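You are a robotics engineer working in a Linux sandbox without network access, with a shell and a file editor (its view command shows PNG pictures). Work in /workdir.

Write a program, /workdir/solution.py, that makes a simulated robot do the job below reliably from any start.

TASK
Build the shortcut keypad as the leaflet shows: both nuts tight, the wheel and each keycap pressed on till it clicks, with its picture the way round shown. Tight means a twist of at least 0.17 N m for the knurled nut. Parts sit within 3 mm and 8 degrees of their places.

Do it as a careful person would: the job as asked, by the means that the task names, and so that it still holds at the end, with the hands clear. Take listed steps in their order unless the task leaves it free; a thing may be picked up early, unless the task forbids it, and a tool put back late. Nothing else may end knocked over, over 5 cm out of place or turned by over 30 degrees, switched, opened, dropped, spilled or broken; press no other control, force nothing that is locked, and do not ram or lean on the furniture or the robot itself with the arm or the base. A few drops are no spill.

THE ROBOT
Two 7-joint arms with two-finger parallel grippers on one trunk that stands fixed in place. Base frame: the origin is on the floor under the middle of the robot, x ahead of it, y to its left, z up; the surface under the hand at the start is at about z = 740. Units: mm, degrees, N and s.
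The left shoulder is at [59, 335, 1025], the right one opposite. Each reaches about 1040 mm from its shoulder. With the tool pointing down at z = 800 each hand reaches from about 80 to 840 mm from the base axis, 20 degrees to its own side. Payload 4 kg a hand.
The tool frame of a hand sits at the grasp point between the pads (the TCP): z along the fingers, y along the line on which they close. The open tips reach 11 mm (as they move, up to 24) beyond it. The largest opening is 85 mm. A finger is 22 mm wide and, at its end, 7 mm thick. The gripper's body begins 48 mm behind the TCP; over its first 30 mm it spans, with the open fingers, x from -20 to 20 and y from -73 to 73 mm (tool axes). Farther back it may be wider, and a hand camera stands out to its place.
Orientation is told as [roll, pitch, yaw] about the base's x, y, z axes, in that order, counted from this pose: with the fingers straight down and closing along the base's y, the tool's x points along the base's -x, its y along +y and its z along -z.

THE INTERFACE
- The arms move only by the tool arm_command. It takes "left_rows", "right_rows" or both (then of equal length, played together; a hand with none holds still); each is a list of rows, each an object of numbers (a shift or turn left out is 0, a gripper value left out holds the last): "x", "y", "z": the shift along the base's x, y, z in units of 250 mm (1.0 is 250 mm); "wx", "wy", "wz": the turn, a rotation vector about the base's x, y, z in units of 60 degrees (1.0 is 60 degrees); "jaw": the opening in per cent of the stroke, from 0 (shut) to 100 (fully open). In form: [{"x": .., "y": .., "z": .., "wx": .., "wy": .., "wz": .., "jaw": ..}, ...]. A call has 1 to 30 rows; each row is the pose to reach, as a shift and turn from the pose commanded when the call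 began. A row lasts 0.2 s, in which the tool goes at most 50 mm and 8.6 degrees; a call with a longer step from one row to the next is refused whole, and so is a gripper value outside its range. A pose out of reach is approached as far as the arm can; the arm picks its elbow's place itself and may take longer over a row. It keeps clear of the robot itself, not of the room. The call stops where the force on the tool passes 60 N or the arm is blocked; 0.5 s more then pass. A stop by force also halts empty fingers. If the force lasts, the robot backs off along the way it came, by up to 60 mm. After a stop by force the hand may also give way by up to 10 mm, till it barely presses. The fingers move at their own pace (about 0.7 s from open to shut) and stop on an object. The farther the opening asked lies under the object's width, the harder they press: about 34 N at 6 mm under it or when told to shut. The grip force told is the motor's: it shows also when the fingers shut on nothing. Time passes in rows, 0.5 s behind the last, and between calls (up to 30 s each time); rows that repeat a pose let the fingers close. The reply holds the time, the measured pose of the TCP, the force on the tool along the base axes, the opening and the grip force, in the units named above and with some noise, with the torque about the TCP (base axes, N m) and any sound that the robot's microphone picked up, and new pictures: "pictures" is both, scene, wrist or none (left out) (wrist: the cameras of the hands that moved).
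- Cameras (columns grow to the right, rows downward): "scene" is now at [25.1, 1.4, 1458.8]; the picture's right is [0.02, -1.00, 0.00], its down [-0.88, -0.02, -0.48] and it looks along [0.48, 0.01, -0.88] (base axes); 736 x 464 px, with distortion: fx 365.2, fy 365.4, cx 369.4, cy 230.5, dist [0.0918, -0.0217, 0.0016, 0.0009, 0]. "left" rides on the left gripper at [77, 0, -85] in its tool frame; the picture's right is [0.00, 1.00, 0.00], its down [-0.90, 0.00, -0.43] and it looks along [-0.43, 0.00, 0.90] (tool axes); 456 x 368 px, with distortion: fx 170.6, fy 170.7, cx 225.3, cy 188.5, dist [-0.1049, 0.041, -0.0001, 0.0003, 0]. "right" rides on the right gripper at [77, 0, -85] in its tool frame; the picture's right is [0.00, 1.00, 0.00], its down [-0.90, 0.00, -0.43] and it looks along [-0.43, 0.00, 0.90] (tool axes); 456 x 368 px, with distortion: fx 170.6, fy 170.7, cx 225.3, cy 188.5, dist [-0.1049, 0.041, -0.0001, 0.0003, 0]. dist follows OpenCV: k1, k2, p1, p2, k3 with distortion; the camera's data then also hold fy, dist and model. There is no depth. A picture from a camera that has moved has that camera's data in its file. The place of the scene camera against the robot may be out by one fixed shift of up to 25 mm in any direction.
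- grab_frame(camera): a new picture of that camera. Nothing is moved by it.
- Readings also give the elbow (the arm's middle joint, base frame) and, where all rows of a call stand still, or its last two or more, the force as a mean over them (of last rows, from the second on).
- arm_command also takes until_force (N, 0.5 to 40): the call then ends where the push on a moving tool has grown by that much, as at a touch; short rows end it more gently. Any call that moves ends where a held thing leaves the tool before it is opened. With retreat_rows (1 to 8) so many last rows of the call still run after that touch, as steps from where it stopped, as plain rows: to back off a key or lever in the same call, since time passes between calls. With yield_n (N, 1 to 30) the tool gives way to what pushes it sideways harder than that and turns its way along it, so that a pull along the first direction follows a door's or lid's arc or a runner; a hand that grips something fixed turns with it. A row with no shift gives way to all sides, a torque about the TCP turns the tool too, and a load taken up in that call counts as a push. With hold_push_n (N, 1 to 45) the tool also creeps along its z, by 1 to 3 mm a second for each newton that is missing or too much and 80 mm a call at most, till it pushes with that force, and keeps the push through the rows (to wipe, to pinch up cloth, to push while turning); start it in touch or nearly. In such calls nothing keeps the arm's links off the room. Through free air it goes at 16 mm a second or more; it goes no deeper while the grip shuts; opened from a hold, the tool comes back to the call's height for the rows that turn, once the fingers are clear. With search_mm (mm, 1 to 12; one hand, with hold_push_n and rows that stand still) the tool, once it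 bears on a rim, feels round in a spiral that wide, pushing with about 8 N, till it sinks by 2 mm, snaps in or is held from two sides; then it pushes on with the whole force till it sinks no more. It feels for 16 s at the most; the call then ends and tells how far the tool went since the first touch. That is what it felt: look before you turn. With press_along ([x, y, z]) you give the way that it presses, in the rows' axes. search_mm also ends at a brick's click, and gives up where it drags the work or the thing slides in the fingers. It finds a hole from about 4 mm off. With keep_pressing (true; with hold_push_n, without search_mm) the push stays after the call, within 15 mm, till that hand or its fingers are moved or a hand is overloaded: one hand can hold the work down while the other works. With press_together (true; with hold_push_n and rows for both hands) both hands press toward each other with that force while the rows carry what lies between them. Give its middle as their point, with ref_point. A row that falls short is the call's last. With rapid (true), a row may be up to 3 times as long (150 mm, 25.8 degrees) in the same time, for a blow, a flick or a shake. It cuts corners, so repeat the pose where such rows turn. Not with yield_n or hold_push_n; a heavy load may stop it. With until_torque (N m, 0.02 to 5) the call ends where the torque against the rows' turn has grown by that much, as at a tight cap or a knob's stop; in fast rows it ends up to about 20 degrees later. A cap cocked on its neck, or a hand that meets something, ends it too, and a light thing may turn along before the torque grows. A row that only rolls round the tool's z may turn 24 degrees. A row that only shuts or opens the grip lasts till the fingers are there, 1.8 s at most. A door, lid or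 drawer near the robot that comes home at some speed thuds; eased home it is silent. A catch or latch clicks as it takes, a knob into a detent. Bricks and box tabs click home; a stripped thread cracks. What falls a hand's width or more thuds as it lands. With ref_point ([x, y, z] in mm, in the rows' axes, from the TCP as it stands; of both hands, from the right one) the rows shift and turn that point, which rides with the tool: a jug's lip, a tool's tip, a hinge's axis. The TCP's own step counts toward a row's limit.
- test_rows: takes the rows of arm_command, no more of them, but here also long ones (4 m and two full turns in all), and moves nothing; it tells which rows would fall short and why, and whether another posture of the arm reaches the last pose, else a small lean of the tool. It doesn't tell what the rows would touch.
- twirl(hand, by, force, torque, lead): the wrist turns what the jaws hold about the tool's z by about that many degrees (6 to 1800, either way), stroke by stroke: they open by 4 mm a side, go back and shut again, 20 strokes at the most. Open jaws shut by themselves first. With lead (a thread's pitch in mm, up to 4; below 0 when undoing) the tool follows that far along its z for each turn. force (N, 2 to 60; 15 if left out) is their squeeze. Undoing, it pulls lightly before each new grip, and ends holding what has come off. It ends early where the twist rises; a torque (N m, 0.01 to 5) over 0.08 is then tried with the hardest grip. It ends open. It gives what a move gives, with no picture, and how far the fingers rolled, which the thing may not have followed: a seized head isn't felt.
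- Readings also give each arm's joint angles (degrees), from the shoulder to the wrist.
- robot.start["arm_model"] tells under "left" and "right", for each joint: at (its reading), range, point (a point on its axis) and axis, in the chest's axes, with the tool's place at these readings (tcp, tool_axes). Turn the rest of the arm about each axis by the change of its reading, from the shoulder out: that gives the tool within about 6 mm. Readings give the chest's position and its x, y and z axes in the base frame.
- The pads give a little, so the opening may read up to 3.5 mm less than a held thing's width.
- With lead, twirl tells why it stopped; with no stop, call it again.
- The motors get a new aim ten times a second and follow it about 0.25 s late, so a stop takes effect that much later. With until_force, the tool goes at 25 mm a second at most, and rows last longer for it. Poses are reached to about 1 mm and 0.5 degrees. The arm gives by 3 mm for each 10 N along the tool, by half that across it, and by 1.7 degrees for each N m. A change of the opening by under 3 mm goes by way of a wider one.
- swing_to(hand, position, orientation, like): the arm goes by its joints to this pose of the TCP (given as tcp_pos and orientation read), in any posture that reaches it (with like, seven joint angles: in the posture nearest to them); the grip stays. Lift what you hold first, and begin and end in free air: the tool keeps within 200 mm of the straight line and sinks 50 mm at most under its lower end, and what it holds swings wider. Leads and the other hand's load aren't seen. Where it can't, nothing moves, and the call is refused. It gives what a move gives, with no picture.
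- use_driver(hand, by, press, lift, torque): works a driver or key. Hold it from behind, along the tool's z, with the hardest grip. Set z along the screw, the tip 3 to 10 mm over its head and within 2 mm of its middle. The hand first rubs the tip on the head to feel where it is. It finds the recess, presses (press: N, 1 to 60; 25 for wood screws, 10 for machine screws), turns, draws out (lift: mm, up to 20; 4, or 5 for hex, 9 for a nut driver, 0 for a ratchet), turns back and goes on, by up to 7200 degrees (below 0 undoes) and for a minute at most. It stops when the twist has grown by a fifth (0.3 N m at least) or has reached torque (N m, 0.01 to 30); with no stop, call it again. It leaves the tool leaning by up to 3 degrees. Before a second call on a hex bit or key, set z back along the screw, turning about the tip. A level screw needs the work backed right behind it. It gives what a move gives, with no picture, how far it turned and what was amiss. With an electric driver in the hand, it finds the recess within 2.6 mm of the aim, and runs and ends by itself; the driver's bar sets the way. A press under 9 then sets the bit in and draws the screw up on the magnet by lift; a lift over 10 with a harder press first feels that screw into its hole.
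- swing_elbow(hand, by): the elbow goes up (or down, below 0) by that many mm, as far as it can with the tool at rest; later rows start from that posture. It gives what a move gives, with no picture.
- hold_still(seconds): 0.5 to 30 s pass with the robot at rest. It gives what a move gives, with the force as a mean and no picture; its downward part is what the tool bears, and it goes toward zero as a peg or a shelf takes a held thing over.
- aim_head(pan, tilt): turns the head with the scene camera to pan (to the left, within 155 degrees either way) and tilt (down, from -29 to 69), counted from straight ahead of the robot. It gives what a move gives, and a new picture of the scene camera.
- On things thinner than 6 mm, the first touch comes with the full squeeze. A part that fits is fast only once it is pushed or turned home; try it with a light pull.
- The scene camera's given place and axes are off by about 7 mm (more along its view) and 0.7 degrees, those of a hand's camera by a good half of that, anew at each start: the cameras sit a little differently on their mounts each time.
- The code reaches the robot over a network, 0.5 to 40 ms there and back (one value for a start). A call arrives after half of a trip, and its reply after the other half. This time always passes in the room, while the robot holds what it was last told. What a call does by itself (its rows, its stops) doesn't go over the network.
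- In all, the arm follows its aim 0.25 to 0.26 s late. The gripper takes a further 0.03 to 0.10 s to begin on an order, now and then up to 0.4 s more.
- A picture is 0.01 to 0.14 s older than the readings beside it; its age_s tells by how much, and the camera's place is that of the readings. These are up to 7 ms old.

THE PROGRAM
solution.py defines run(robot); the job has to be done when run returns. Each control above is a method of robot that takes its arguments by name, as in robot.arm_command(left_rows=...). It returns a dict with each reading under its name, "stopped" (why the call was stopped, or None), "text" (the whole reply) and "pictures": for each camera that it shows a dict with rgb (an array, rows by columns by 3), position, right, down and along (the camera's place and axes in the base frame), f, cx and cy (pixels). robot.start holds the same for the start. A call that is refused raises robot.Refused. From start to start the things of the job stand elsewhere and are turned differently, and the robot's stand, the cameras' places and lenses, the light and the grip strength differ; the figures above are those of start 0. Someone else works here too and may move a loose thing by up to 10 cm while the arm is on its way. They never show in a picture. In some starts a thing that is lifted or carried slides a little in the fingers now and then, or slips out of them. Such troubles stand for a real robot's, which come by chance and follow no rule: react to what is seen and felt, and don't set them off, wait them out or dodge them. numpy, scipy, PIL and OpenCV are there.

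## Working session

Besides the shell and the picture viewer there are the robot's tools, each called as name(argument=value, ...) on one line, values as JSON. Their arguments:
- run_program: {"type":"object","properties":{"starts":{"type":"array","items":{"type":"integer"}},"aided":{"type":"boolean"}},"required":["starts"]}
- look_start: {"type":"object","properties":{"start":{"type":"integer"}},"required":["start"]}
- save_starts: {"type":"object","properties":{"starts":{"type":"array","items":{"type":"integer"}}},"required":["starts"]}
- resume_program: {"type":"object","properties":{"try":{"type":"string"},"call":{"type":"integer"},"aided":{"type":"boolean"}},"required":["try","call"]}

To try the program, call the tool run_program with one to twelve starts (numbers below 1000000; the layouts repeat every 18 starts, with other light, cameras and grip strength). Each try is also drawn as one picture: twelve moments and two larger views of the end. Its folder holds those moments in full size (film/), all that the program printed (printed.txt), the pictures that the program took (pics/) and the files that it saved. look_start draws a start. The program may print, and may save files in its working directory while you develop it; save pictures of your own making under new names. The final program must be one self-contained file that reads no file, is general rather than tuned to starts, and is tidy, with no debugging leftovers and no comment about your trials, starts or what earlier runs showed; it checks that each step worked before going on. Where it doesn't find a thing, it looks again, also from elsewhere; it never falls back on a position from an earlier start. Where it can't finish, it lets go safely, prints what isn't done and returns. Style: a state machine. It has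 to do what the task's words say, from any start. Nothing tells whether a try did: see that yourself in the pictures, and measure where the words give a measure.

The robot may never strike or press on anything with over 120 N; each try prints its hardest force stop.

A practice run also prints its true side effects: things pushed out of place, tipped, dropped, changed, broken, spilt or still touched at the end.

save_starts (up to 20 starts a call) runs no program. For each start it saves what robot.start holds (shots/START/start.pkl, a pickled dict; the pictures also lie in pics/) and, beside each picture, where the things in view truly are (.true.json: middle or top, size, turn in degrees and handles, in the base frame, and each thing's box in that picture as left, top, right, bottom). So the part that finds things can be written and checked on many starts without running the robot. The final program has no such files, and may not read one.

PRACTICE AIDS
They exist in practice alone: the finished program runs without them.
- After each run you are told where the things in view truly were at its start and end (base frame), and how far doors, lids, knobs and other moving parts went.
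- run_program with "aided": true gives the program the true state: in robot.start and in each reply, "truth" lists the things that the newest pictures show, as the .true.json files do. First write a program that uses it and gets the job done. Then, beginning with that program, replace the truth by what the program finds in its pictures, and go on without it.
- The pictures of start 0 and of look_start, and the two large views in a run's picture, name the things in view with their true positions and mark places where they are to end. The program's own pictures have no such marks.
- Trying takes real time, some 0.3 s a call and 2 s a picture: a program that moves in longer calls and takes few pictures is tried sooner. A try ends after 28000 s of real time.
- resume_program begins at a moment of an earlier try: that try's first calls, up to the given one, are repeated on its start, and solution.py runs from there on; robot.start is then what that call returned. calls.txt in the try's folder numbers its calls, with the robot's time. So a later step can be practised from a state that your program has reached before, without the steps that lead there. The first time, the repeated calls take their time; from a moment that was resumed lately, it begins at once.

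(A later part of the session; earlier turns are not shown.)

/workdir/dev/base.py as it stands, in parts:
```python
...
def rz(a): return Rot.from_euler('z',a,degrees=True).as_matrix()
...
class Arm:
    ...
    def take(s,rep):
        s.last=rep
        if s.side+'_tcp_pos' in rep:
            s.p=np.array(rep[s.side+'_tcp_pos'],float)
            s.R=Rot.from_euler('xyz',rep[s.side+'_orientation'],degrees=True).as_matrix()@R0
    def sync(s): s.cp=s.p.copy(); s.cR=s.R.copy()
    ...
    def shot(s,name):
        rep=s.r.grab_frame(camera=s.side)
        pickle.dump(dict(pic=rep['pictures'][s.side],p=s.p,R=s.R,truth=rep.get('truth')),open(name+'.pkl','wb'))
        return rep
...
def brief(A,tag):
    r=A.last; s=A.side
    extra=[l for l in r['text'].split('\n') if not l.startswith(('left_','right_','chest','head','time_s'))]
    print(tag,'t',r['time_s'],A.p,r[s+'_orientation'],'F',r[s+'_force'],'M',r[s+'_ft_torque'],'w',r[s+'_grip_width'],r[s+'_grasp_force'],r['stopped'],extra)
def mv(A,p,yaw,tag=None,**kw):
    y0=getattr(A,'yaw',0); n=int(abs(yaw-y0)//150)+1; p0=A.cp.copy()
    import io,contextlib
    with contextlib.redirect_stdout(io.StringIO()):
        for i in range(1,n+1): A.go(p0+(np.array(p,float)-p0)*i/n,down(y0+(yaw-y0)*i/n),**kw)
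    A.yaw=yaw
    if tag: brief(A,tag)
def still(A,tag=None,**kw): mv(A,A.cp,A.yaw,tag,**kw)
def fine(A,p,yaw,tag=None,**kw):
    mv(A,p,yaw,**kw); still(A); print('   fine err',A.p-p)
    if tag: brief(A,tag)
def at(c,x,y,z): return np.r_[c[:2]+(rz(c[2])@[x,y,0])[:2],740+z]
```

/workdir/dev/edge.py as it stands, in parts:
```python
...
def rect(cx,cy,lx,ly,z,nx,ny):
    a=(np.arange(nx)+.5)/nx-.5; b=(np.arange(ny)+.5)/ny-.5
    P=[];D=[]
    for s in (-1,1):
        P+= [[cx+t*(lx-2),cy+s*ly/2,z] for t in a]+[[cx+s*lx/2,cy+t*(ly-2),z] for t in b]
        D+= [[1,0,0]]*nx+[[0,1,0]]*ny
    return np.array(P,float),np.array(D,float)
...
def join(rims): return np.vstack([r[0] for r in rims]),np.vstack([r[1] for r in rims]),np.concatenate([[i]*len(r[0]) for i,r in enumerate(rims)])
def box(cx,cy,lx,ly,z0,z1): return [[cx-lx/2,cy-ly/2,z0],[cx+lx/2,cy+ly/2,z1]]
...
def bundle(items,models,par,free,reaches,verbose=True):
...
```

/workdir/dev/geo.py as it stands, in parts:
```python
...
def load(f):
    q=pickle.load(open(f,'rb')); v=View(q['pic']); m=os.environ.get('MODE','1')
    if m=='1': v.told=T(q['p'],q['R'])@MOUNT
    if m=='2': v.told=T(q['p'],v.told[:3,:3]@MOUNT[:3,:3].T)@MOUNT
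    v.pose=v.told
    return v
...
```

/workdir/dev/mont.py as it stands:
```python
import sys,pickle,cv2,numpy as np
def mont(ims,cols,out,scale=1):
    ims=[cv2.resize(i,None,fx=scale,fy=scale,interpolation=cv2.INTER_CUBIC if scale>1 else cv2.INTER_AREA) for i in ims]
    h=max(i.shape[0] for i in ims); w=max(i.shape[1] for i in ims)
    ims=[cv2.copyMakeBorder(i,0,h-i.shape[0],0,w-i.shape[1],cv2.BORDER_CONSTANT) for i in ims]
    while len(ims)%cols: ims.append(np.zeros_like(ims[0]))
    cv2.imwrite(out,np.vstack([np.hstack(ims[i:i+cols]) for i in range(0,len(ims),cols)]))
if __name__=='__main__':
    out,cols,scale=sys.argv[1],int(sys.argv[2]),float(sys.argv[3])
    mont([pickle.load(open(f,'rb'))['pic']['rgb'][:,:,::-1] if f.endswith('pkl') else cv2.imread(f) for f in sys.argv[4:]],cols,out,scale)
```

```bash
cd /workdir && python3 - <<'EOF'
s=open('dev/base.py').read()
s=s.replace("mv(A,p,yaw,**kw); still(A); print('   fine err',A.p-p)","""mv(A,p,yaw,**kw)
    for i in range(8):
        e=p-A.p
        if np.hypot(*e[:2])<.4 and abs(e[2])<.7: break
        mv(A,A.cp+e*.8,yaw)
    print('   fine err',i,A.p-p)""")
s=s.replace("'head','time_s'))]","'head','time_s','left joints','right joints','stopped in'))]").replace("r['stopped'],extra","(r['stopped'] or '')[:150],extra")
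open('dev/base.py','w').write(s)
EOF
(cat dev/base.py; grep -v '^from geo' dev/geo.py dev/edge.py -h) > dev/exp_head.py; cat >> dev/exp_head.py <<'EOF'
HE=dict(left=np.array([0.4,1.72,-5.4,-0.05,-0.02,-0.25]),right=np.array([-2.63,-0.87,-0.46,0.2,-0.14,-0.52]))
def plate(p):
    r=[rect(0,0,190.3,58.3,8,90,28),rect(49,0,12.8,12.8,8,6,6)]
    K=[(-50+i*23,s*17) for i in range(4) for s in(-1,1)]
    r+=[rect(*k,14.7,14.7,8,7,7) for k in K]
    return join(r),[box(0,0,190,58,0,8),box(-83,0,24,24,8,30)]+[box(*k,10,10,8,14) for k in K]
def look(A,case,yaw,name):
    mv(A,at(case,0,0,90)+rz(yaw)@[40,0,0],yaw,jaw=60); r=A.shot(name)
    print([(t['name'],t['centre'],t['yaw'],t['tilt'],t['foot_top_z']) for t in r['truth'] if t['centre'][2]>760 and t['centre'][2]<800])
    par=dict(HE,plate=case.copy(),platez=20.6)
    bundle([(load(name+'.pkl'),A.side,'plate')],dict(plate=plate),par,['plate','platez'],[6,4,3,2,1.5])
    return par['plate']
EOF
cat dev/exp_head.py > solution.py; cat >> solution.py <<'EOF'
def roll(A,deg,step,tag,dz=0,**kw):
    n=int(np.ceil(abs(deg)/step))
    A.take(A.r.arm_command(**{A.side+'_rows':[dict(wz=deg*i/n/60,z=dz*i/n/250) for i in range(1,n+1)]},**kw)); brief(A,tag)
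    y=A.last[A.side+'_orientation'][2]; A.yaw+=deg/2; A.yaw+=(y-A.yaw+180)%360-180; A.sync()
def run(robot):
    L=Arm(robot,'left'); A=Arm(robot,'right'); L.yaw=-4; A.yaw=-30
    mv(L,L.cp+[0,0,30],20)
    case=look(L,np.array([498.5,-82,-5.]),120,'a')
    fine(L,at(case,-83,0,24+34),290,'at nut',jaw=32)
    for k in range(5):
        still(L,'grip',jaw=20.5)
        roll(L,-270,20,'roll',until_torque=0.1)
        if L.last['stopped']: break
        still(L,jaw=32); roll(L,270,23,'back')
        r=L.shot(f'n{k}'); print([(t['name'],t['centre'],t['yaw'],t['tilt'],t['foot_top_z']) for t in r['truth'] if t['centre'][2]>760 and t['centre'][2]<800])
        fine(L,at(case,-83,0,24+34),290)
        if k==1: break
    for k in range(8):
        still(L,'grip',jaw=20.5)
        try: roll(L,-60,3,'pushroll',until_torque=0.12,hold_push_n=12)
        except robot.Refused as e: print(e); break
        if L.last['stopped']: break
        if L.yaw<90:
            still(L,jaw=32); roll(L,200,23,'back'); fine(L,at(case,-83,0,24+34),L.yaw)
    L.take(robot.hold_still(seconds=1)); print(L.last['text'])
    still(L,'open',jaw=32)
    r=L.shot(f'n9'); print([(t['name'],t['centre'],t['yaw'],t['tilt'],t['foot_top_z']) for t in r['truth'] if t['centre'][2]>760 and t['centre'][2]<800])
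EOF
```

```text
(no output)
```

resume_program(try="runs/006_start0", call=91, aided=true)

```text
start 0: the program ran to its end; ended at 335 s after 76 calls; force stops 0; side effects: kp nut0 is still touched; picture: runs/008_start0/film.png
truly, at the start (base frame, mm): keypad case middle [500.0, -83.0, 761.0], turned -4.0 degrees; flat battery middle [496.0, 166.0, 746.0], turned 110.0 degrees; switch board middle [566.0, 137.0, 751.0], turned -89.0 degrees; key plate middle [669.0, 203.0, 744.0], turned 92.0 degrees; knurled nut middle [474.0, 60.0, 748.0], turned -157.0 degrees; knurled nut middle [508.0, -169.0, 748.0], turned -50.0 degrees; red keycap middle [606.0, -236.0, 746.0], turned 51.0 degrees; green keycap middle [359.0, -98.0, 746.0], turned -152.0 degrees; yellow keycap middle [351.0, -209.0, 746.0], turned -79.0 degrees; blue keycap middle [651.0, 5.0, 746.0], turned -149.0 degrees; white keycap middle [423.0, 63.0, 746.0], turned 81.0 degrees; black keycap middle [543.0, -9.0, 746.0], turned -55.0 degrees; orange keycap middle [432.0, -239.0, 746.0], turned 169.0 degrees; purple keycap middle [396.0, -298.0, 746.0], turned -163.0 degrees; keypad wheel middle [369.0, 81.0, 748.0], turned 106.0 degrees; keypad leaflet middle [841.0, -25.0, 873.0], turned -89.0 degrees
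truly, at the end (base frame, mm): keypad case middle [497.0, -83.0, 761.0], turned -6.0 degrees; switch board middle [498.0, -84.0, 770.0], turned -6.0 degrees; key plate middle [498.0, -83.0, 765.0], turned -6.0 degrees; knurled nut middle [415.0, -75.0, 779.0], turned 58.0 degrees; knurled nut middle [508.0, -169.0, 748.0], turned -50.0 degrees; red keycap middle [606.0, -236.0, 746.0], turned 51.0 degrees; green keycap middle [359.0, -98.0, 746.0], turned -152.0 degrees; yellow keycap middle [351.0, -209.0, 746.0], turned -79.0 degrees; blue keycap middle [651.0, 5.0, 746.0], turned -149.0 degrees; white keycap middle [423.0, 63.0, 746.0], turned 81.0 degrees; black keycap middle [543.0, -9.0, 746.0], turned -55.0 degrees; orange keycap middle [432.0, -239.0, 746.0], turned 169.0 degrees; purple keycap middle [396.0, -298.0, 746.0], turned -163.0 degrees; keypad wheel middle [369.0, 81.0, 748.0], turned 106.0 degrees; putty eraser middle [498.0, -610.0, 749.0], turned -98.0 degrees; pastels middle [598.0, -600.0, 750.0], turned -84.0 degrees
4 -75.4 795.4] [0.2, -0.1, 49.9] F [-5.4, 5.8, 10.2] M [0.1, 0.15, 0.03] w 26.2 14.3  []
back t 301.6 [412.  -77.  794.2] [-0.5, 0.1, 174.8] F [-1.3, -1.8, 3.7] M [-0.04, 0.03, 0.01] w 34.0 0.1 stopped in row 7 (left hand): the held thing left the tool; the commanded pose is now the measured one []
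   fine err 7 [-0.33 -0.31 -0.4 ]
grip t 309.7 [414.3 -79.5 799. ] [0.2, 0.2, 174.9] F [-1.2, -1.0, 3.4] M [-0.01, 0.05, -0.03] w 23.7 0.1 stopped in row 1 (left hand): the held thing left the tool; the commanded pose is now the measured one []
pushroll t 314.2 [411.9 -79.7 793.5] [0.6, 0.4, 114.9] F [-5.8, 1.0, 10.9] M [-0.02, 0.0, 0.03] w 27.8 21.1  []
grip t 315.0 [411.8 -79.8 793.5] [-0.1, -0.2, 114.8] F [-6.2, 1.7, 11.3] M [-0.02, 0.09, 0.06] w 27.8 20.9  []
pushroll t 319.5 [410.9 -78.1 793.4] [0.0, 0.0, 54.8] F [-7.1, 4.3, 11.7] M [0.03, 0.12, 0.07] w 27.8 20.5  []
back t 325.1 [416.2 -80.1 792.7] [0.0, -0.2, -105.4] F [1.6, -0.5, 8.9] M [0.07, -0.09, -0.06] w 35.5 0.4  []
   fine err 4 [-0.03  0.29  0.2 ]
grip t 330.3 [418.4 -75.9 800. ] [0.1, -0.3, -105.1] F [1.1, -1.5, 5.1] M [0.0, -0.1, 0.02] w 23.6 6.4  []
pushroll t 331.8 [418.7 -76.5 798. ] [0.3, -0.1, -115.0] F [0.2, -0.5, 3.8] M [0.02, -0.04, 0.04] w 24.4 0.4 stopped in row 5 (left hand): the held thing left the tool; the commanded pose is now the measured one []
time_s: 333.3
left_tcp_pos: [418.9, -76.6, 798.3]
left_orientation: [0.4, -0.1, -115.0]
left_force: [0.2, -0.7, 3.7]
left_mean force: [0.61, -0.08, 3.46]
left_ft_torque: [0.0, -0.03, 0.02]
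left_grip_width: 24.4
left_grasp_force: 0.4
left_joint angles: [81.9, 62.8, 67.4, 86.6, -60.1, 71.4, -70.7]
left_elbow: [125.7, -42.5, 1212.9]
right_tcp_pos: [399.4, -419.6, 1049.0]
right_orientation: [0.1, 0.1, -30.0]
right_force: [0.6, 0.1, -0.4]
right_mean force: [0.0, -0.07, 0.04]
right_ft_torque: [0.02, -0.01, 0.0]
right_grip_width: 85.2
right_grasp_force: 0.0
right_joint angles: [-64.6, 14.2, -61.2, 97.6, 12.7, 75.8, 151.0]
right_elbow: [94.0, -422.4, 1432.4]
chest position: [0.1, 0.0, 1024.7]
chest axes: [[1.0, 0.0, 0.0], [0.0, 1.0, 0.0], [0.0, 0.0, 1.0]]
head pan, tilt: [1.0, 61.3]
open t 334.6 [417.5 -76.3 798.6] [-0.2, -0.3, -115.0] F [-2.2, 1.2, 5.8] M [0.05, 0.05, 0.02] w 35.3 2.0  []
[('keypad case', [497.0, -83.0, 761.0], -6.0, 0, [740.0, 782.0]), ('switch board', [498.0, -84.0, 770.0], -6.0, 0, [759.0, 781.0]), ('key plate', [498.0, -83.0, 765.0], -6.0, 0, [761.0, 769.0]), ('knurled nut', [415.0, -75.0, 779.0], 58.0, 0, [770.0, 787.0])]
```

```bash
cd /workdir && d=$(ls -d runs/* | tail -1) && echo $d && head -c 4000 $d/printed.txt; tail -3 $d/calls.txt
```

```text
runs/008_start0
[('keypad case', [498.0, -82.0, 761.0], -5.0, 0, [740.0, 782.0]), ('switch board', [499.0, -82.0, 770.0], -5.0, 0, [759.0, 781.0]), ('key plate', [499.0, -82.0, 765.0], -5.0, 0, [761.0, 769.0]), ('knurled nut', [416.0, -75.0, 779.0], -158.0, 0, [771.0, 787.0])]
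mad [0.06] [449]
{'plate': [498.98, -82.04, -4.46], 'platez': 20.86}
   fine err 7 [ 0.07  0.89 -0.5 ]
at nut t 231.9 [416.3 -74.7 797.5] [0.2, -0.2, -69.9] F [1.3, 0.0, 3.2] M [0.07, 0.05, 0.0] w 35.2 0.1  []
grip t 233.5 [418.3 -74.  798.9] [0.5, 0.0, -69.6] F [3.1, 0.3, 3.7] M [0.0, -0.1, 0.0] w 23.7 7.2  []
roll t 238.5 [413.6 -72.  797.6] [0.3, -0.1, 20.2] F [-3.6, 4.2, 6.6] M [0.07, 0.06, 0.01] w 24.4 8.1  []
back t 244.8 [416.3 -73.2 798.3] [-0.3, 0.0, -69.6] F [-0.2, 0.6, 5.2] M [0.01, -0.03, 0.02] w 34.9 1.5  []
[('keypad case', [498.0, -82.0, 761.0], -5.0, 0, [740.0, 782.0]), ('switch board', [499.0, -82.0, 770.0], -5.0, 0, [759.0, 781.0]), ('key plate', [499.0, -83.0, 765.0], -5.0, 0, [761.0, 769.0]), ('knurled nut', [416.0, -75.0, 779.0], -148.0, 0, [771.0, 787.0])]
   fine err 7 [-0.53 -0.11 -0.4 ]
grip t 252.7 [418.2 -73.6 799.5] [0.7, 0.0, -69.9] F [-0.7, 0.9, 3.5] M [0.07, -0.01, -0.03] w 23.1 0.0 stopped in row 1 (left hand): the held thing left the tool; the commanded pose is now the measured one []
roll t 258.1 [416.3 -73.7 801.1] [0.5, 0.1, 19.7] F [-4.1, 4.9, 5.2] M [0.12, 0.01, 0.07] w 22.8 3.0  []
back t 264.4 [420.7 -74.5 801.5] [0.3, -0.1, -69.8] F [0.9, 0.7, 7.3] M [0.07, -0.01, 0.01] w 34.6 3.1  []
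[('keypad case', [504.0, -81.0, 761.0], -8.0, 0, [740.0, 782.0]), ('switch board', [504.0, -82.0, 770.0], -7.0, 0, [759.0, 781.0]), ('key plate', [504.0, -82.0, 765.0], -7.0, 0, [761.0, 769.0]), ('knurled nut', [422.0, -71.0, 779.0], -178.0, 0, [771.0, 787.0])]
   fine err 7 [-2.23 -1.51 -1.3 ]
grip t 277.0 [414.6 -77.2 796.4] [0.1, 0.1, -70.0] F [4.3, 1.2, 5.9] M [0.03, -0.14, 0.02] w 25.6 13.9  []
pushroll t 281.6 [412.1 -79.5 796.2] [0.2, -0.1, -130.1] F [-0.3, -0.4, 12.3] M [-0.02, -0.06, 0.01] w 25.6 14.0  []
grip t 282.3 [412.1 -79.5 796.2] [0.2, -0.1, -130.2] F [-1.2, -0.9, 13.4] M [-0.07, -0.08, 0.02] w 25.6 13.9  []
pushroll t 286.8 [409.1 -78.9 795.9] [0.0, 0.2, 169.9] F [-5.0, 0.1, 11.2] M [-0.05, 0.08, 0.01] w 25.6 14.1  []
grip t 287.6 [409.1 -78.9 795.9] [0.0, 0.1, 169.9] F [-5.3, 0.0, 12.1] M [-0.05, 0.06, 0.03] w 25.6 14.1  []
pushroll t 292.1 [408.4 -77.9 795.8] [-0.3, 0.0, 110.2] F [-5.2, 2.6, 11.0] M [0.04, 0.15, 0.04] w 25.6 14.5  []
grip t 292.8 [408.5 -77.9 795.7] [0.1, 0.0, 109.7] F [-5.8, 3.4, 10.7] M [0.01, 0.12, 0.05] w 25.6 13.9  []
pushroll t 297.3 [408.4 -75.4 795.4] [0.2, -0.1, 49.9] F [-5.4, 5.8, 10.2] M [0.1, 0.15, 0.03] w 26.2 14.3  []
back t 301.6 [412.  -77.  794.2] [-0.5, 0.1, 174.8] F [-1.3, -1.8, 3.7] M [-0.04, 0.03, 0.01] w 34.0 0.1 stopped in row 7 (left hand): the held thing left the tool; the commanded pose is now the measured one []
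   fine err 7 [-0.33 -0.31 -0.4 ]
grip t 309.7 [414.3 -79.5 799. ] [0.2, 0.2, 174.9] F [-1.2, -1.0, 3.4] M [-0.01, 0.05, -0.03] w 23.7 0.1 stopped in row 1 (left hand): the held thing left the tool; the commanded pose is now the measured one []
pushroll t 314.2 [411.9 -79.7 793.5] [0.6, 0.4, 114.9] F [-5.8, 1.0, 10.9] M [-0.02, 0.0, 0.03] w 27.8 21.1  []
grip t 315.0 [411.8 -79.8 793.5] [-0.1, -0.2, 114.8] F [-6.2, 1.7, 11.3] M [-0.02, 0.09, 0.06] w 27.8 20.9  []
pushroll t 319.5 [410.9 -78.1 793.4] [0.0, 0.0, 54.8] F [-7.1, 4.3, 11.7] M [0.03, 0.12, 0.07] w 27.8 20.5  []
back t 325.1 [416.2 -80.1 792.7] [0.0, -0.2, -105.4] F [1.6, -0.5, 8.9] M [0.07, -0.09, -0.06] w 35.5 0.4  []
   fine err 4 [-0.03  0.29  0.2 ]
grip t 330.3 [418.4 -75.9 800. ] [0.1, -0.3, -105.1] F [1.1, -1.5, 5.1] M [0.0, -0.1, 0.02] w 23.6 6.4  []
pushroll t 331.8 [418.7 -76.5 798. ] [0.3, -0.1, -115.0] F [0.2, -0.5, 3.8] M [0.02, -0.04, 0.04] w 24.4 0.4 stopped in row 5 (left hand): the held thing left the tool; the commanded pose is now the measured one []
time_s: 333.3
left_tcp_pos: [418.9, -76.6, 798.3]
165 333.3 s hold_still
166 334.6 s arm_command
167 334.6 s grab_frame
```

```bash
cd /workdir && d=runs/008_start0 && python3 dev/mont.py tmp/a.png 3 1.3 $d/{a,n0,n9}.pkl; sed -n 90,104p $d/calls.txt
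```

```text
90 185.1 s grab_frame
91 215.8 s twirl
92 217.1 s arm_command
93 220.0 s arm_command
94 220.0 s grab_frame
95 222.8 s arm_command
96 226.1 s arm_command
97 226.8 s arm_command
98 227.5 s arm_command
99 228.3 s arm_command
100 229.0 s arm_command
101 229.7 s arm_command
102 230.4 s arm_command
103 231.2 s arm_command
104 231.9 s arm_command
```

View /workdir/tmp/a.png

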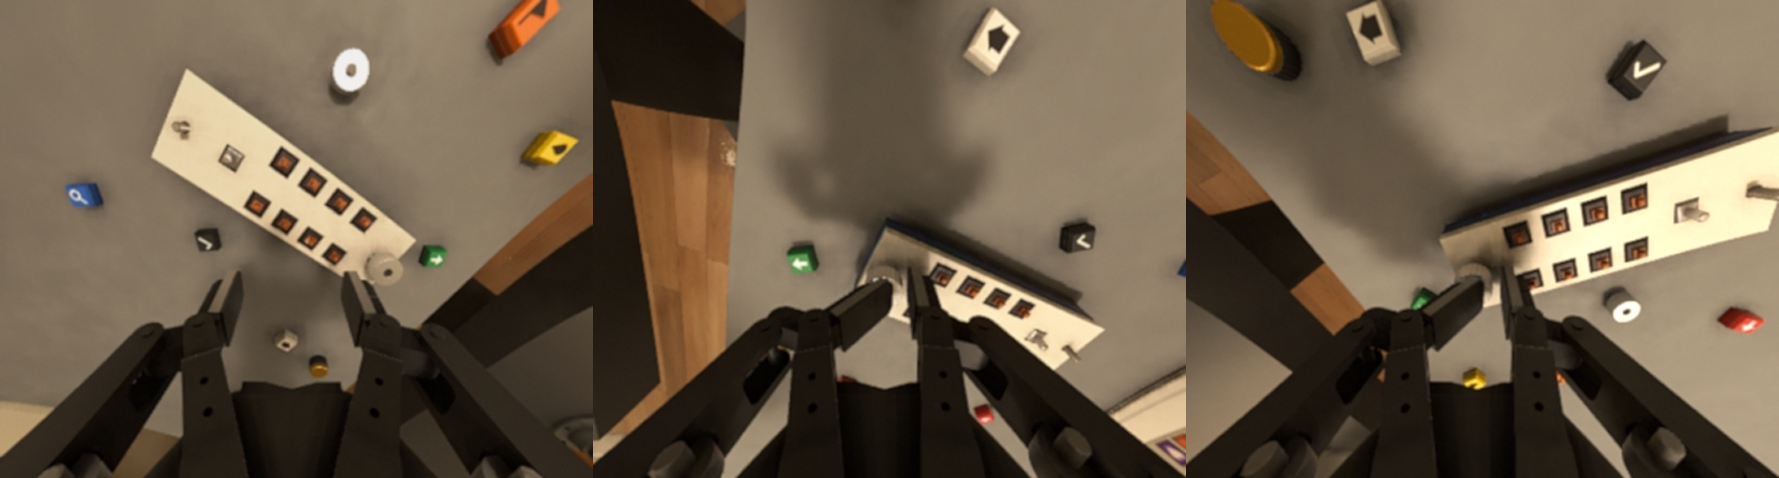

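```bash
cd /workdir && cat >> dev/exp_head.py <<'EOF'
def roll(A,deg,step,tag,dz=0,**kw):
    n=int(np.ceil(abs(deg)/step))
    A.take(A.r.arm_command(**{A.side+'_rows':[dict(wz=deg*i/n/60,z=dz*i/n/250) for i in range(1,n+1)]},**kw)); brief(A,tag)
    y=A.last[A.side+'_orientation'][2]; A.yaw+=deg/2; A.yaw+=(y-A.yaw+180)%360-180; A.sync()
def tr(A,name):
    r=A.shot(name); print([(t['name'][:8],t['centre'],t['yaw'],t['tilt'],t['foot_top_z']) for t in r['truth'] if t['centre'][2]>760 and t['centre'][2]<800 and t['name'] not in('switch board','key plate')])
EOF
cat dev/exp_head.py > solution.py; cat >> solution.py <<'EOF'
def run(robot):
    L=Arm(robot,'left'); A=Arm(robot,'right'); L.yaw=-4; A.yaw=-30
    case=np.array([498.98, -82.04, -4.46])
    for k in range(3):
        roll(L,240,23,'back')
        fine(L,at(case,-83,0,24+34),236)
        still(L,'grip',jaw=20.5)
        roll(L,-240,20,'roll',until_torque=0.1)
        if L.last['stopped']: break
        still(L,jaw=32)
    tr(L,'n0')
    for k in range(8):
        if L.yaw<60:
            still(L,jaw=32); roll(L,200,23,'back'); fine(L,at(case,-83,0,24+34),L.yaw)
        still(L,'grip',jaw=0)
        try: roll(L,-60,3,'pushroll',until_torque=0.2,hold_push_n=15)
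        except robot.Refused as e: print(e); break
        if L.last['stopped']: break
    L.take(robot.hold_still(seconds=1)); brief(L,'held')
    still(L,'open',jaw=32); tr(L,'n9')
    mv(L,L.cp+[0,0,30],L.yaw)
    case=look(L,case,120,'a')
    def cap(name,src,gy,slot,cy,err,h=1.5,top=39.5,w=18,**kw):
        mv(L,at(src,0,0,85),gy,jaw=w+10)
        fine(L,at(src,0,0,24+h),gy)
        still(L,name+' grip',jaw=0); L.shot(name+'_grip')
        mv(L,at(src,0,0,85),gy); mv(L,at(case,*slot,85),cy)
        fine(L,at(case,slot[0]+err,slot[1],24+h+top),cy,'over'); L.shot(name+'_over')
        for f in kw.pop('fs'): still(L,f'push{f}',hold=7,hold_push_n=f,**kw)
        still(L,'open',jaw=w+4); tr(L,name+'_done')
        mv(L,L.cp+[0,0,30],cy)
    cap('white',np.array([423.47,63.39,80.64]),80.64,(-50,-17),case[2]+180,0,fs=[3,8,14,20,28])
    cap('black',np.array([542.6,-9.13,-55.54]),124.46,(-27,-17),case[2]+180,0,fs=[25],search_mm=3)
    cap('green',np.array([359.03,-97.88,-152.25]),207.75,(-27,17),case[2]+180,2,fs=[25],search_mm=3)
    cap('wheel',np.array([369.2,80.5,0]),176,(49,0),case[2]+180,0,h=4,top=43,w=22,fs=[3,8,14,20,28])
    case=look(L,case,120,'b')
EOF
```

```text
(no output)
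```

resume_program(try="runs/006_start0", call=91, aided=true)

```text
start 0: the program ran to its end; ended at 380 s after 132 calls; force stops 0; side effects: none; picture: runs/009_start0/film.png
truly, at the start (base frame, mm): keypad case middle [500.0, -83.0, 761.0], turned -4.0 degrees; flat battery middle [496.0, 166.0, 746.0], turned 110.0 degrees; switch board middle [566.0, 137.0, 751.0], turned -89.0 degrees; key plate middle [669.0, 203.0, 744.0], turned 92.0 degrees; knurled nut middle [474.0, 60.0, 748.0], turned -157.0 degrees; knurled nut middle [508.0, -169.0, 748.0], turned -50.0 degrees; red keycap middle [606.0, -236.0, 746.0], turned 51.0 degrees; green keycap middle [359.0, -98.0, 746.0], turned -152.0 degrees; yellow keycap middle [351.0, -209.0, 746.0], turned -79.0 degrees; blue keycap middle [651.0, 5.0, 746.0], turned -149.0 degrees; white keycap middle [423.0, 63.0, 746.0], turned 81.0 degrees; black keycap middle [543.0, -9.0, 746.0], turned -55.0 degrees; orange keycap middle [432.0, -239.0, 746.0], turned 169.0 degrees; purple keycap middle [396.0, -298.0, 746.0], turned -163.0 degrees; keypad wheel middle [369.0, 81.0, 748.0], turned 106.0 degrees; keypad leaflet middle [841.0, -25.0, 873.0], turned -89.0 degrees
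truly, at the end (base frame, mm): keypad case middle [499.0, -82.0, 761.0], turned -5.0 degrees; switch board middle [499.0, -82.0, 770.0], turned -5.0 degrees; key plate middle [499.0, -82.0, 765.0], turned -5.0 degrees; knurled nut middle [416.0, -75.0, 777.0], turned -170.0 degrees; knurled nut middle [508.0, -169.0, 748.0], turned -50.0 degrees; red keycap middle [606.0, -236.0, 746.0], turned 51.0 degrees; green keycap middle [474.0, -63.0, 779.0], turned 176.0 degrees; yellow keycap middle [351.0, -209.0, 746.0], turned -79.0 degrees; blue keycap middle [651.0, 5.0, 746.0], turned -149.0 degrees; white keycap middle [448.0, -95.0, 779.0], turned 176.0 degrees; black keycap middle [471.0, -97.0, 779.0], turned -4.0 degrees; orange keycap middle [432.0, -239.0, 746.0], turned 169.0 degrees; purple keycap middle [396.0, -298.0, 746.0], turned -163.0 degrees; keypad wheel middle [548.0, -86.0, 779.0], turned 101.0 degrees; keypad leaflet middle [841.0, -25.0, 873.0], turned -89.0 degrees; putty eraser middle [498.0, -610.0, 749.0], turned -98.0 degrees
 held from two sides; the commanded pose is now the measured one ['the left tool went since the first touch: [0.6, 0.6, -0.9]', 'heard: snap']
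open t 355.1 [476.  -63.5 798.3] [0.3, -0.2, 175.4] F [0.5, -0.8, -0.2] M [0.02, -0.05, 0.04] w 22.6 0.1  []
[('keypad c', [501.0, -83.0, 761.0], -5.0, 0, [740.0, 782.0]), ('knurled ', [419.0, -75.0, 777.0], -171.0, 0, [769.0, 785.0]), ('green ke', [476.0, -64.0, 779.0], 175.0, 0, [773.0, 785.0]), ('white ke', [450.0, -96.0, 779.0], 175.0, 0, [773.0, 785.0]), ('black ke', [473.0, -98.0, 779.0], -4.0, 0, [773.0, 785.0])]
   fine err 0 [0.  0.  0.2]
wheel grip t 360.5 [369.3  80.5 769.3] [-0.2, -0.1, 175.8] F [-0.2, -0.5, 0.1] M [-0.03, 0.04, -0.01] w 21.4 33.6  []
   fine err 1 [-0.15  0.28  0.  ]
over t 365.0 [547.1 -86.5 811. ] [0.2, -0.2, 175.3] F [0.1, 0.4, -1.0] M [0.01, 0.05, -0.02] w 21.4 33.5  []
push3 t 367.1 [547.5 -86.7 810.4] [0.2, -0.1, 175.3] F [-1.4, 0.1, 3.6] M [0.02, 0.02, 0.0] w 21.4 33.6  []
push8 t 369.3 [547.5 -87.  810.3] [-0.1, 0.2, 175.3] F [-0.5, 0.2, 8.5] M [0.0, -0.04, 0.0] w 21.4 34.0  []
push14 t 371.4 [548.3 -86.6 799.5] [-0.2, 0.0, 175.4] F [-0.7, 2.3, 8.6] M [0.04, 0.03, 0.02] w 21.4 33.6  ['heard: snap']
push20 t 373.5 [548.4 -86.6 799.5] [0.0, -0.1, 175.0] F [-1.6, 4.1, 17.7] M [0.11, 0.04, 0.03] w 21.4 33.7  []
push28 t 375.7 [549.1 -86.5 793.3] [0.2, 0.4, 175.1] F [-2.8, 5.7, 26.8] M [0.19, 0.12, -0.02] w 21.5 33.8  []
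open t 377.4 [549.9 -89.  792.7] [0.0, 0.0, 175.3] F [-3.6, 2.6, 25.4] M [0.16, 0.18, 0.01] w 27.2 3.3  []
[('keypad c', [499.0, -82.0, 761.0], -5.0, 0, [740.0, 782.0]), ('knurled ', [416.0, -75.0, 777.0], -170.0, 0, [769.0, 785.0]), ('green ke', [474.0, -63.0, 779.0], 176.0, 0, [773.0, 785.0]), ('white ke', [448.0, -95.0, 779.0], 176.0, 0, [773.0, 785.0]), ('black ke', [471.0, -97.0, 779.0], -4.0, 0, [773.0, 785.0]), ('keypad w', [548.0, -86.0, 779.0], 101.0, 0, [771.0, 788.0])]
[('keypad case', [499.0, -82.0, 761.0], -5.0, 0, [740.0, 782.0]), ('switch board', [499.0, -82.0, 770.0], -5.0, 0, [759.0, 781.0]), ('key plate', [499.0, -82.0, 765.0], -5.0, 0, [761.0, 769.0]), ('knurled nut', [416.0, -75.0, 777.0], -170.0, 0, [769.0, 785.0]), ('green keycap', [474.0, -63.0, 779.0], 176.0, 0, [773.0, 785.0]), ('white keycap', [448.0, -95.0, 779.0], 176.0, 0, [773.0, 785.0]), ('black keycap', [471.0, -97.0, 779.0], -4.0, 0, [773.0, 785.0]), ('keypad wheel', [548.0, -86.0, 779.0], 101.0, 0, [771.0, 788.0])]
mad [0.08] [416]
{'plate': [499.13, -81.83, -4.59], 'platez': 20.94}
```

```bash
cd /workdir && d=$(ls -d runs/* | tail -1) && echo $d && head -c -2800 $d/printed.txt;  python3 dev/mont.py tmp/a.png 3 1.3 $d/{white_grip,white_over,white_done,green_done,wheel_over,b}.pkl
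```

```text
runs/009_start0
back t 219.7 [415.5 -74.4 801. ] [-0.8, -0.7, -123.8] F [0.1, 0.6, -0.2] M [-0.01, -0.01, -0.01] w 34.6 0.0  []
   fine err 2 [ 0.37 -0.01  0.3 ]
grip t 223.0 [415.8 -75.3 798.4] [-0.2, -0.1, -124.5] F [-1.8, 0.1, 0.1] M [-0.01, 0.01, 0.03] w 23.0 9.1  []
roll t 226.6 [416.9 -75.7 797.3] [0.0, -0.3, -4.5] F [0.4, 0.3, 0.3] M [-0.01, -0.03, -0.04] w 23.0 9.4  []
back t 232.3 [416.7 -74.3 797.7] [-0.1, 0.4, -124.3] F [0.6, 0.3, 0.3] M [-0.03, 0.0, -0.01] w 32.4 0.1  []
   fine err 6 [0.37 0.09 0.1 ]
grip t 238.3 [417.  -75.7 798. ] [0.2, 0.0, -124.3] F [2.5, -1.2, -1.1] M [0.05, 0.05, 0.02] w 22.8 9.5  []
roll t 242.8 [416.9 -76.  797. ] [0.0, -0.2, -3.9] F [-0.3, -0.1, -0.7] M [-0.01, 0.0, 0.03] w 22.5 7.8  []
back t 248.1 [416.7 -76.  797.6] [0.0, 0.0, -124.0] F [0.6, 0.7, 0.7] M [-0.01, -0.02, -0.02] w 32.1 0.0  []
   fine err 3 [ 0.27 -0.21 -0.5 ]
grip t 252.1 [416.2 -75.6 797.5] [-0.1, 0.0, -124.0] F [-1.9, 1.0, 0.4] M [0.01, -0.02, 0.06] w 22.2 9.3  []
roll t 256.6 [415.9 -76.1 798. ] [-0.1, 0.2, -4.0] F [2.0, 0.4, -0.1] M [0.03, -0.05, 0.04] w 22.2 9.5  []
[('keypad c', [498.0, -83.0, 761.0], -5.0, 0, [740.0, 782.0]), ('knurled ', [416.0, -76.0, 777.0], -138.0, 0, [769.0, 785.0])]
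back t 262.1 [415.7 -76.8 798.3] [0.3, -0.2, -164.3] F [-0.1, -0.7, -0.3] M [0.01, 0.0, -0.01] w 31.9 0.1  []
   fine err 2 [-0.23  0.19  0.  ]
grip t 265.4 [416.1 -75.6 798.2] [-0.1, 0.0, -163.8] F [0.6, -0.4, 0.0] M [-0.04, -0.02, 0.01] w 22.6 33.7  []
pushroll t 271.8 [416.8 -76.8 793.5] [0.0, 0.1, 142.2] F [0.6, -0.6, 0.7] M [0.0, 0.02, -0.11] w 22.5 33.8 stopped in row 19 (left hand): the torque grew by the amount asked; the commanded pose is now the measured one []
held t 273.4 [416.8 -76.8 793.5] [0.0, 0.2, 142.3] F [0.0, 0.0, 0.1] M [0.0, -0.07, 0.0] w 22.5 34.4  []
open t 274.6 [416.7 -76.8 793.6] [0.0, 0.2, 142.3] F [-0.5, -0.1, 0.6] M [0.04, -0.01, -0.03] w 32.1 0.1  []
[('keypad c', [498.0, -83.0, 761.0], -5.0, 0, [740.0, 782.0]), ('knurled ', [416.0, -76.0, 777.0], -171.0, 0, [769.0, 785.0])]
[('keypad case', [498.0, -83.0, 761.0], -5.0, 0, [740.0, 782.0]), ('switch board', [498.0, -83.0, 770.0], -5.0, 0, [759.0, 781.0]), ('key plate', [498.0, -83.0, 765.0], -5.0, 0, [761.0, 769.0]), ('knurled nut', [416.0, -76.0, 777.0], -171.0, 0, [769.0, 785.0])]
mad [0.07] [447]
{'plate': [498.42, -82.72, -4.76], 'platez': 20.84}
   fine err 5 [ 0.13  0.01 -0.3 ]
white grip t 284.4 [423.7  63.  765.4] [-0.2, 0.3, 80.4] F [-0.1, -0.6, 0.4] M [0.02, -0.01, -0.01] w 17.8 33.8  []
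   fine err 2 [-0.38 -0.09  0.3 ]
over t 290.6 [446.8 -95.6 805.3] [-0.1, 0.4, 175.0] F [0.6, -1.1, -0.2] M [0.01, 0.01, 0.0] w 17.8 33.9  []
push3 t 292.8 [447.1 -95.4 799.4] [-0.1, 0.4, 175.0] F [0.4, -0.5, 2.8] M [0.03, 0.03, 0.0] w 17.8 34.0  []
push8 t 294.9 [447.7 -95.7 799.1] [0.1, 0.0, 175.6] F [-0.5, 0.6, 6.6] M [0.0, 0.01, 0.03] w 17.8 34.0  []
push14 t 297.0 [447.3 -95.5 798. ] [0.2, 0.0, 175.2] F [-3.5, 2.1, 14.4] M [0.12, 0.12, 0.04] w 17.8 33.8  ['heard: snap']
push20 t 299.1 [447.3 -95.7 798. ] [-0.2, 0.1, 175.3] F [-3.2, 3.7, 19.5] M [0.1, 0.08, 0.05] w 17.8 33.6  []
push28 t 301.3 [447.3 -95.7 797.9] [0.1, 0.1, 175.3] F [-5.8, 4.9, 27.3] M [0.13, 0.17, -0.01] w 17.8 34.1  []
open t 302.9 [447.5 -96.3 792.7] [-0.6, -0.1, 175.4] F [-1.7, 3.2, 17.5] M [0.33, -0.02, 0.07] w 22.7 2.4  []
[('keypad c', [498.0, -82.0, 761.0], -5.0, 0, [740.0, 782.0]), ('knurled ', [415.0, -74.0, 777.0], -171.0, 0, [769.0, 785.0]), ('white ke', [447.0, -95.0, 779.0], 175.0, 0, [773.0, 785.0])]
   fine err 7 [-0.3  -0.27  0.5 ]
black grip t 314.2 [542.3  -9.4 766. ] [-0.5, 0.3, 124.6] F [0.0, -0.5, 0.6] M [0.03, 0.03, 0.01] w 18.0 33.8  []
   fine err 2 [ 0.3  -0.08  0.4 ]
over t 319.4 [470.4 -97.5 805.4] [-0.2, 0.3, 175.4] F [0.0, -1.0, -0.4] M [-0.02, -0.03, -0.03] w 18.0 33.1  []
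push25 t 326.4 [473.6 -97.8 798.8] [-0.3, 0.0, 175.2] F [-0.3, 0.2, 0.8] M [-0.03, -0.05, 0.01] w 18.0 33.0 stopped in row 8 (left hand): it sank and bears again, or is held from two sides; the commanded pose is now the measured one ['the left tool went since the first touch: [3.7, -0.7, -1.0]', 'heard: snap']
open t 327.7 [473.7 -97.7 798.9] [0.2, 0.1, 175.2] F [0.7, 0.3, 0.1] M [-0.02, -0.01, -0.03] w 22.1 0.1  []
[('keypad c', [502.0, -83.0, 761.0], -5.0, 0, [740.0, 782.0]), ('knurled ', [419.0, -75.0, 777.0], -171.0, 0, [769.0, 785.0]), ('white ke', [451.0, -96.0, 779.0], 175.0, 0, [773.0, 785.0]), ('black ke', [474.0, -98.0, 779.0], -4.0, 0, [773.0, 785.0])]
   fine err 7 [-0.53  0.28  0.5 ]
green grip t 337.6 [358.5 -97.6 766. ] [0.3, 0.1, -152.1] F [1.0, 0.3, 0.5] M [0.0, -0.01, -0.03] w 18.1 33.7  []
   fine err
```

View /workdir/tmp/a.png

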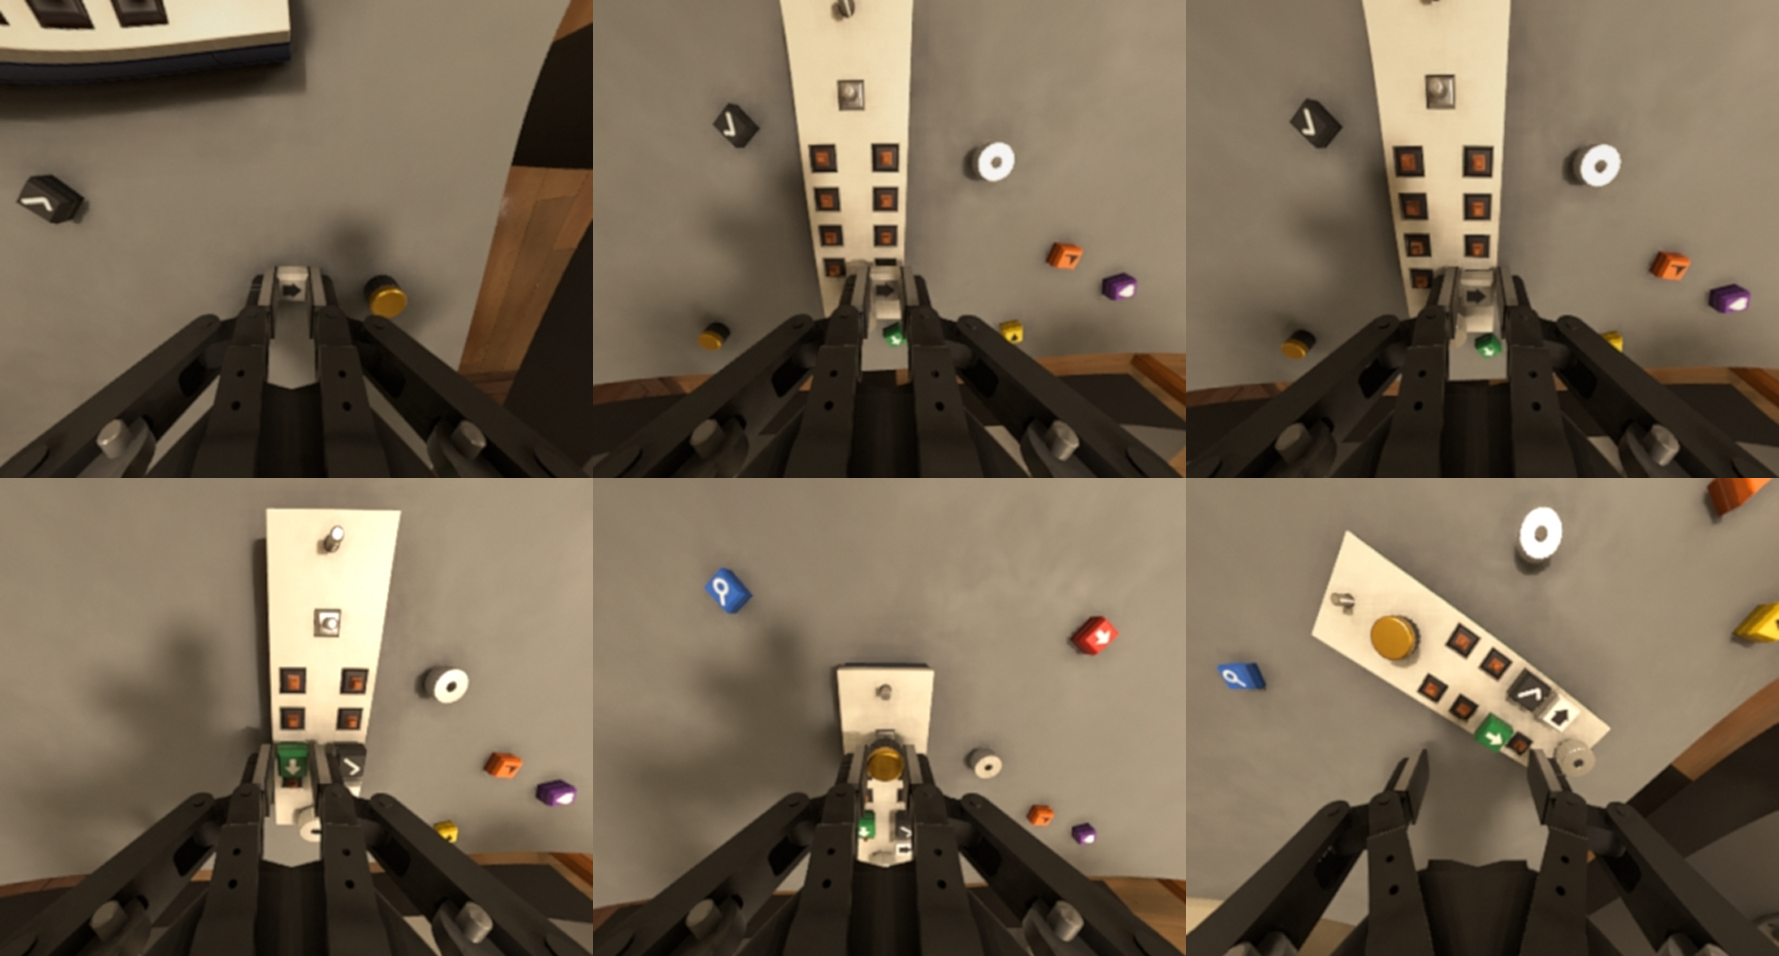

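```bash
cd /workdir && cat dev/exp_head.py > solution.py; cat >> solution.py <<'EOF'
def tt(A): print('      ',[(t['name'][:8],t['centre'],t['yaw']) for t in A.last['truth'] if t['centre'][2]>760 and t['centre'][2]<800 and t['name'] not in('switch board','key plate')])
def run(robot):
    L=Arm(robot,'left'); A=Arm(robot,'right'); L.yaw=-4; A.yaw=-30
    case=np.array([498.98, -82.04, -4.46])
    for k in range(3):
        roll(L,240,23,'back')
        fine(L,at(case,-83,0,24+31.5),236)
        still(L,'grip',jaw=20.5)
        roll(L,-230,20,'roll',until_torque=0.1)
        if L.last['stopped']: break
        still(L,jaw=32)
    tr(L,'n0')
    roll(L,200,23,'back'); fine(L,at(case,-83,0,24+31),L.yaw); still(L,'grip',jaw=0)
    for k in range(16):
        mv(L,L.cp,L.yaw-6,'step'); tt(L)
    tr(L,'n1')
    still(L,jaw=32)
    L.take(robot.twirl(hand='left',by=60,force=15,torque=0.22,lead=1.0)); brief(L,'twirl'); tr(L,'n2')
    L.take(robot.twirl(hand='left',by=60,force=15,torque=0.3,lead=1.0)); brief(L,'twirl'); tr(L,'n3')
EOF
```

```text
(no output)
```

resume_program(try="runs/006_start0", call=91, aided=true)

```text
start 0: the program ran to its end; ended at 294 s after 49 calls; force stops 0; side effects: none; picture: runs/010_start0/film.png
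truly, at the start (base frame, mm): keypad case middle [500.0, -83.0, 761.0], turned -4.0 degrees; flat battery middle [496.0, 166.0, 746.0], turned 110.0 degrees; switch board middle [566.0, 137.0, 751.0], turned -89.0 degrees; key plate middle [669.0, 203.0, 744.0], turned 92.0 degrees; knurled nut middle [474.0, 60.0, 748.0], turned -157.0 degrees; knurled nut middle [508.0, -169.0, 748.0], turned -50.0 degrees; red keycap middle [606.0, -236.0, 746.0], turned 51.0 degrees; green keycap middle [359.0, -98.0, 746.0], turned -152.0 degrees; yellow keycap middle [351.0, -209.0, 746.0], turned -79.0 degrees; blue keycap middle [651.0, 5.0, 746.0], turned -149.0 degrees; white keycap middle [423.0, 63.0, 746.0], turned 81.0 degrees; black keycap middle [543.0, -9.0, 746.0], turned -55.0 degrees; orange keycap middle [432.0, -239.0, 746.0], turned 169.0 degrees; purple keycap middle [396.0, -298.0, 746.0], turned -163.0 degrees; keypad wheel middle [369.0, 81.0, 748.0], turned 106.0 degrees; keypad leaflet middle [841.0, -25.0, 873.0], turned -89.0 degrees
truly, at the end (base frame, mm): keypad case middle [402.0, -157.0, 761.0], turned -102.0 degrees; switch board middle [401.0, -157.0, 770.0], turned -102.0 degrees; key plate middle [402.0, -157.0, 765.0], turned -102.0 degrees; knurled nut middle [419.0, -75.0, 777.0], turned 78.0 degrees; knurled nut middle [346.0, -224.0, 748.0], turned -13.0 degrees; red keycap middle [606.0, -236.0, 746.0], turned 51.0 degrees; green keycap middle [359.0, -98.0, 746.0], turned -152.0 degrees; yellow keycap middle [346.0, -204.0, 746.0], turned -86.0 degrees; blue keycap middle [651.0, 5.0, 746.0], turned -149.0 degrees; white keycap middle [423.0, 63.0, 746.0], turned 81.0 degrees; black keycap middle [543.0, -9.0, 746.0], turned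 -55.0 degrees; orange keycap middle [345.0, -246.0, 746.0], turned -173.0 degrees; purple keycap middle [396.0, -298.0, 746.0], turned -163.0 degrees; keypad wheel middle [369.0, 81.0, 748.0], turned 106.0 degrees; putty eraser middle [498.0, -610.0, 749.0], turned -98.0 degrees; pastels middle [598.0, -600.0, 750.0], turned -84.0 degrees
-83.0, 761.0], -5.0), ('knurled ', [415.0, -76.0, 777.0], -162.0)]
step t 266.7 [416.1 -75.3 794. ] [-0.1, -0.1, 152.0] F [-1.1, -0.6, 1.9] M [-0.03, -0.02, 0.09] w 22.5 34.0  []
       [('keypad c', [497.0, -83.0, 761.0], -6.0), ('knurled ', [415.0, -75.0, 777.0], -167.0)]
step t 267.4 [416.  -75.5 793.8] [-0.1, 0.0, 146.1] F [0.2, 0.1, 1.3] M [-0.01, -0.04, 0.21] w 22.5 33.8  []
       [('keypad c', [497.0, -83.0, 761.0], -6.0), ('knurled ', [415.0, -75.0, 777.0], -171.0)]
step t 268.1 [416.  -75.5 793.9] [-0.1, 0.0, 140.2] F [-0.3, -0.8, -0.3] M [0.03, 0.01, 0.15] w 22.1 34.0  []
       [('keypad c', [497.0, -83.0, 761.0], -6.0), ('knurled ', [415.0, -74.0, 777.0], -175.0)]
step t 268.9 [416.1 -74.9 793.7] [-0.2, 0.0, 134.2] F [-0.7, 0.1, 0.3] M [-0.02, -0.04, 0.18] w 22.1 33.8  []
       [('keypad c', [498.0, -83.0, 761.0], -6.0), ('knurled ', [415.0, -74.0, 777.0], -180.0)]
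step t 269.6 [416.6 -75.8 793.6] [-0.2, 0.0, 128.1] F [-0.1, 1.0, 0.6] M [0.04, 0.13, 0.15] w 22.3 34.0  []
       [('keypad c', [497.0, -91.0, 761.0], -12.0), ('knurled ', [416.0, -75.0, 777.0], 174.0)]
step t 271.1 [416.6 -75.6 793.9] [-0.1, -0.1, 122.0] F [-0.2, 0.4, -0.6] M [-0.07, -0.01, 0.01] w 22.3 33.8  []
       [('keypad c', [496.0, -96.0, 761.0], -16.0), ('knurled ', [416.0, -74.0, 777.0], 169.0)]
step t 271.8 [416.7 -75.4 793.8] [-0.1, -0.1, 115.9] F [-0.6, 0.8, 0.2] M [-0.05, 0.01, 0.07] w 22.3 34.1  []
       [('keypad c', [493.0, -103.0, 761.0], -21.0), ('knurled ', [416.0, -74.0, 777.0], 163.0)]
step t 272.6 [416.7 -76.1 794. ] [0.1, 0.2, 110.1] F [1.4, 0.8, 0.5] M [-0.01, 0.04, 0.12] w 22.3 33.8  []
       [('keypad c', [491.0, -110.0, 761.0], -25.0), ('knurled ', [416.0, -75.0, 777.0], 158.0)]
[('keypad c', [491.0, -110.0, 761.0], -25.0, 0, [740.0, 782.0]), ('knurled ', [416.0, -75.0, 777.0], 158.0, 0, [769.0, 785.0])]
twirl t 286.6 [418.2 -75.5 793.6] [0.1, 0.1, 89.4] F [-0.2, -0.5, 0.0] M [-0.02, 0.0, -0.01] w 34.1 0.1 the twist at the wrist rose to the torque asked for ['fingers rolled: 17.0', 'strokes: 2', 'stopped: the twist at the wrist rose to the torque asked for']
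[('keypad c', [474.0, -135.0, 761.0], -47.0, 0, [740.0, 782.0]), ('knurled ', [417.0, -74.0, 777.0], 134.0, 0, [769.0, 785.0])]
twirl t 294.1 [417.4 -76.2 793.7] [0.2, 0.0, 29.4] F [0.4, -0.2, -0.6] M [0.0, 0.02, 0.04] w 33.3 0.1  ['fingers rolled: 60.0', 'strokes: 1']
[('keypad c', [402.0, -157.0, 761.0], -102.0, 0, [740.0, 782.0]), ('knurled ', [419.0, -75.0, 777.0], 78.0, 0, [769.0, 785.0])]
```

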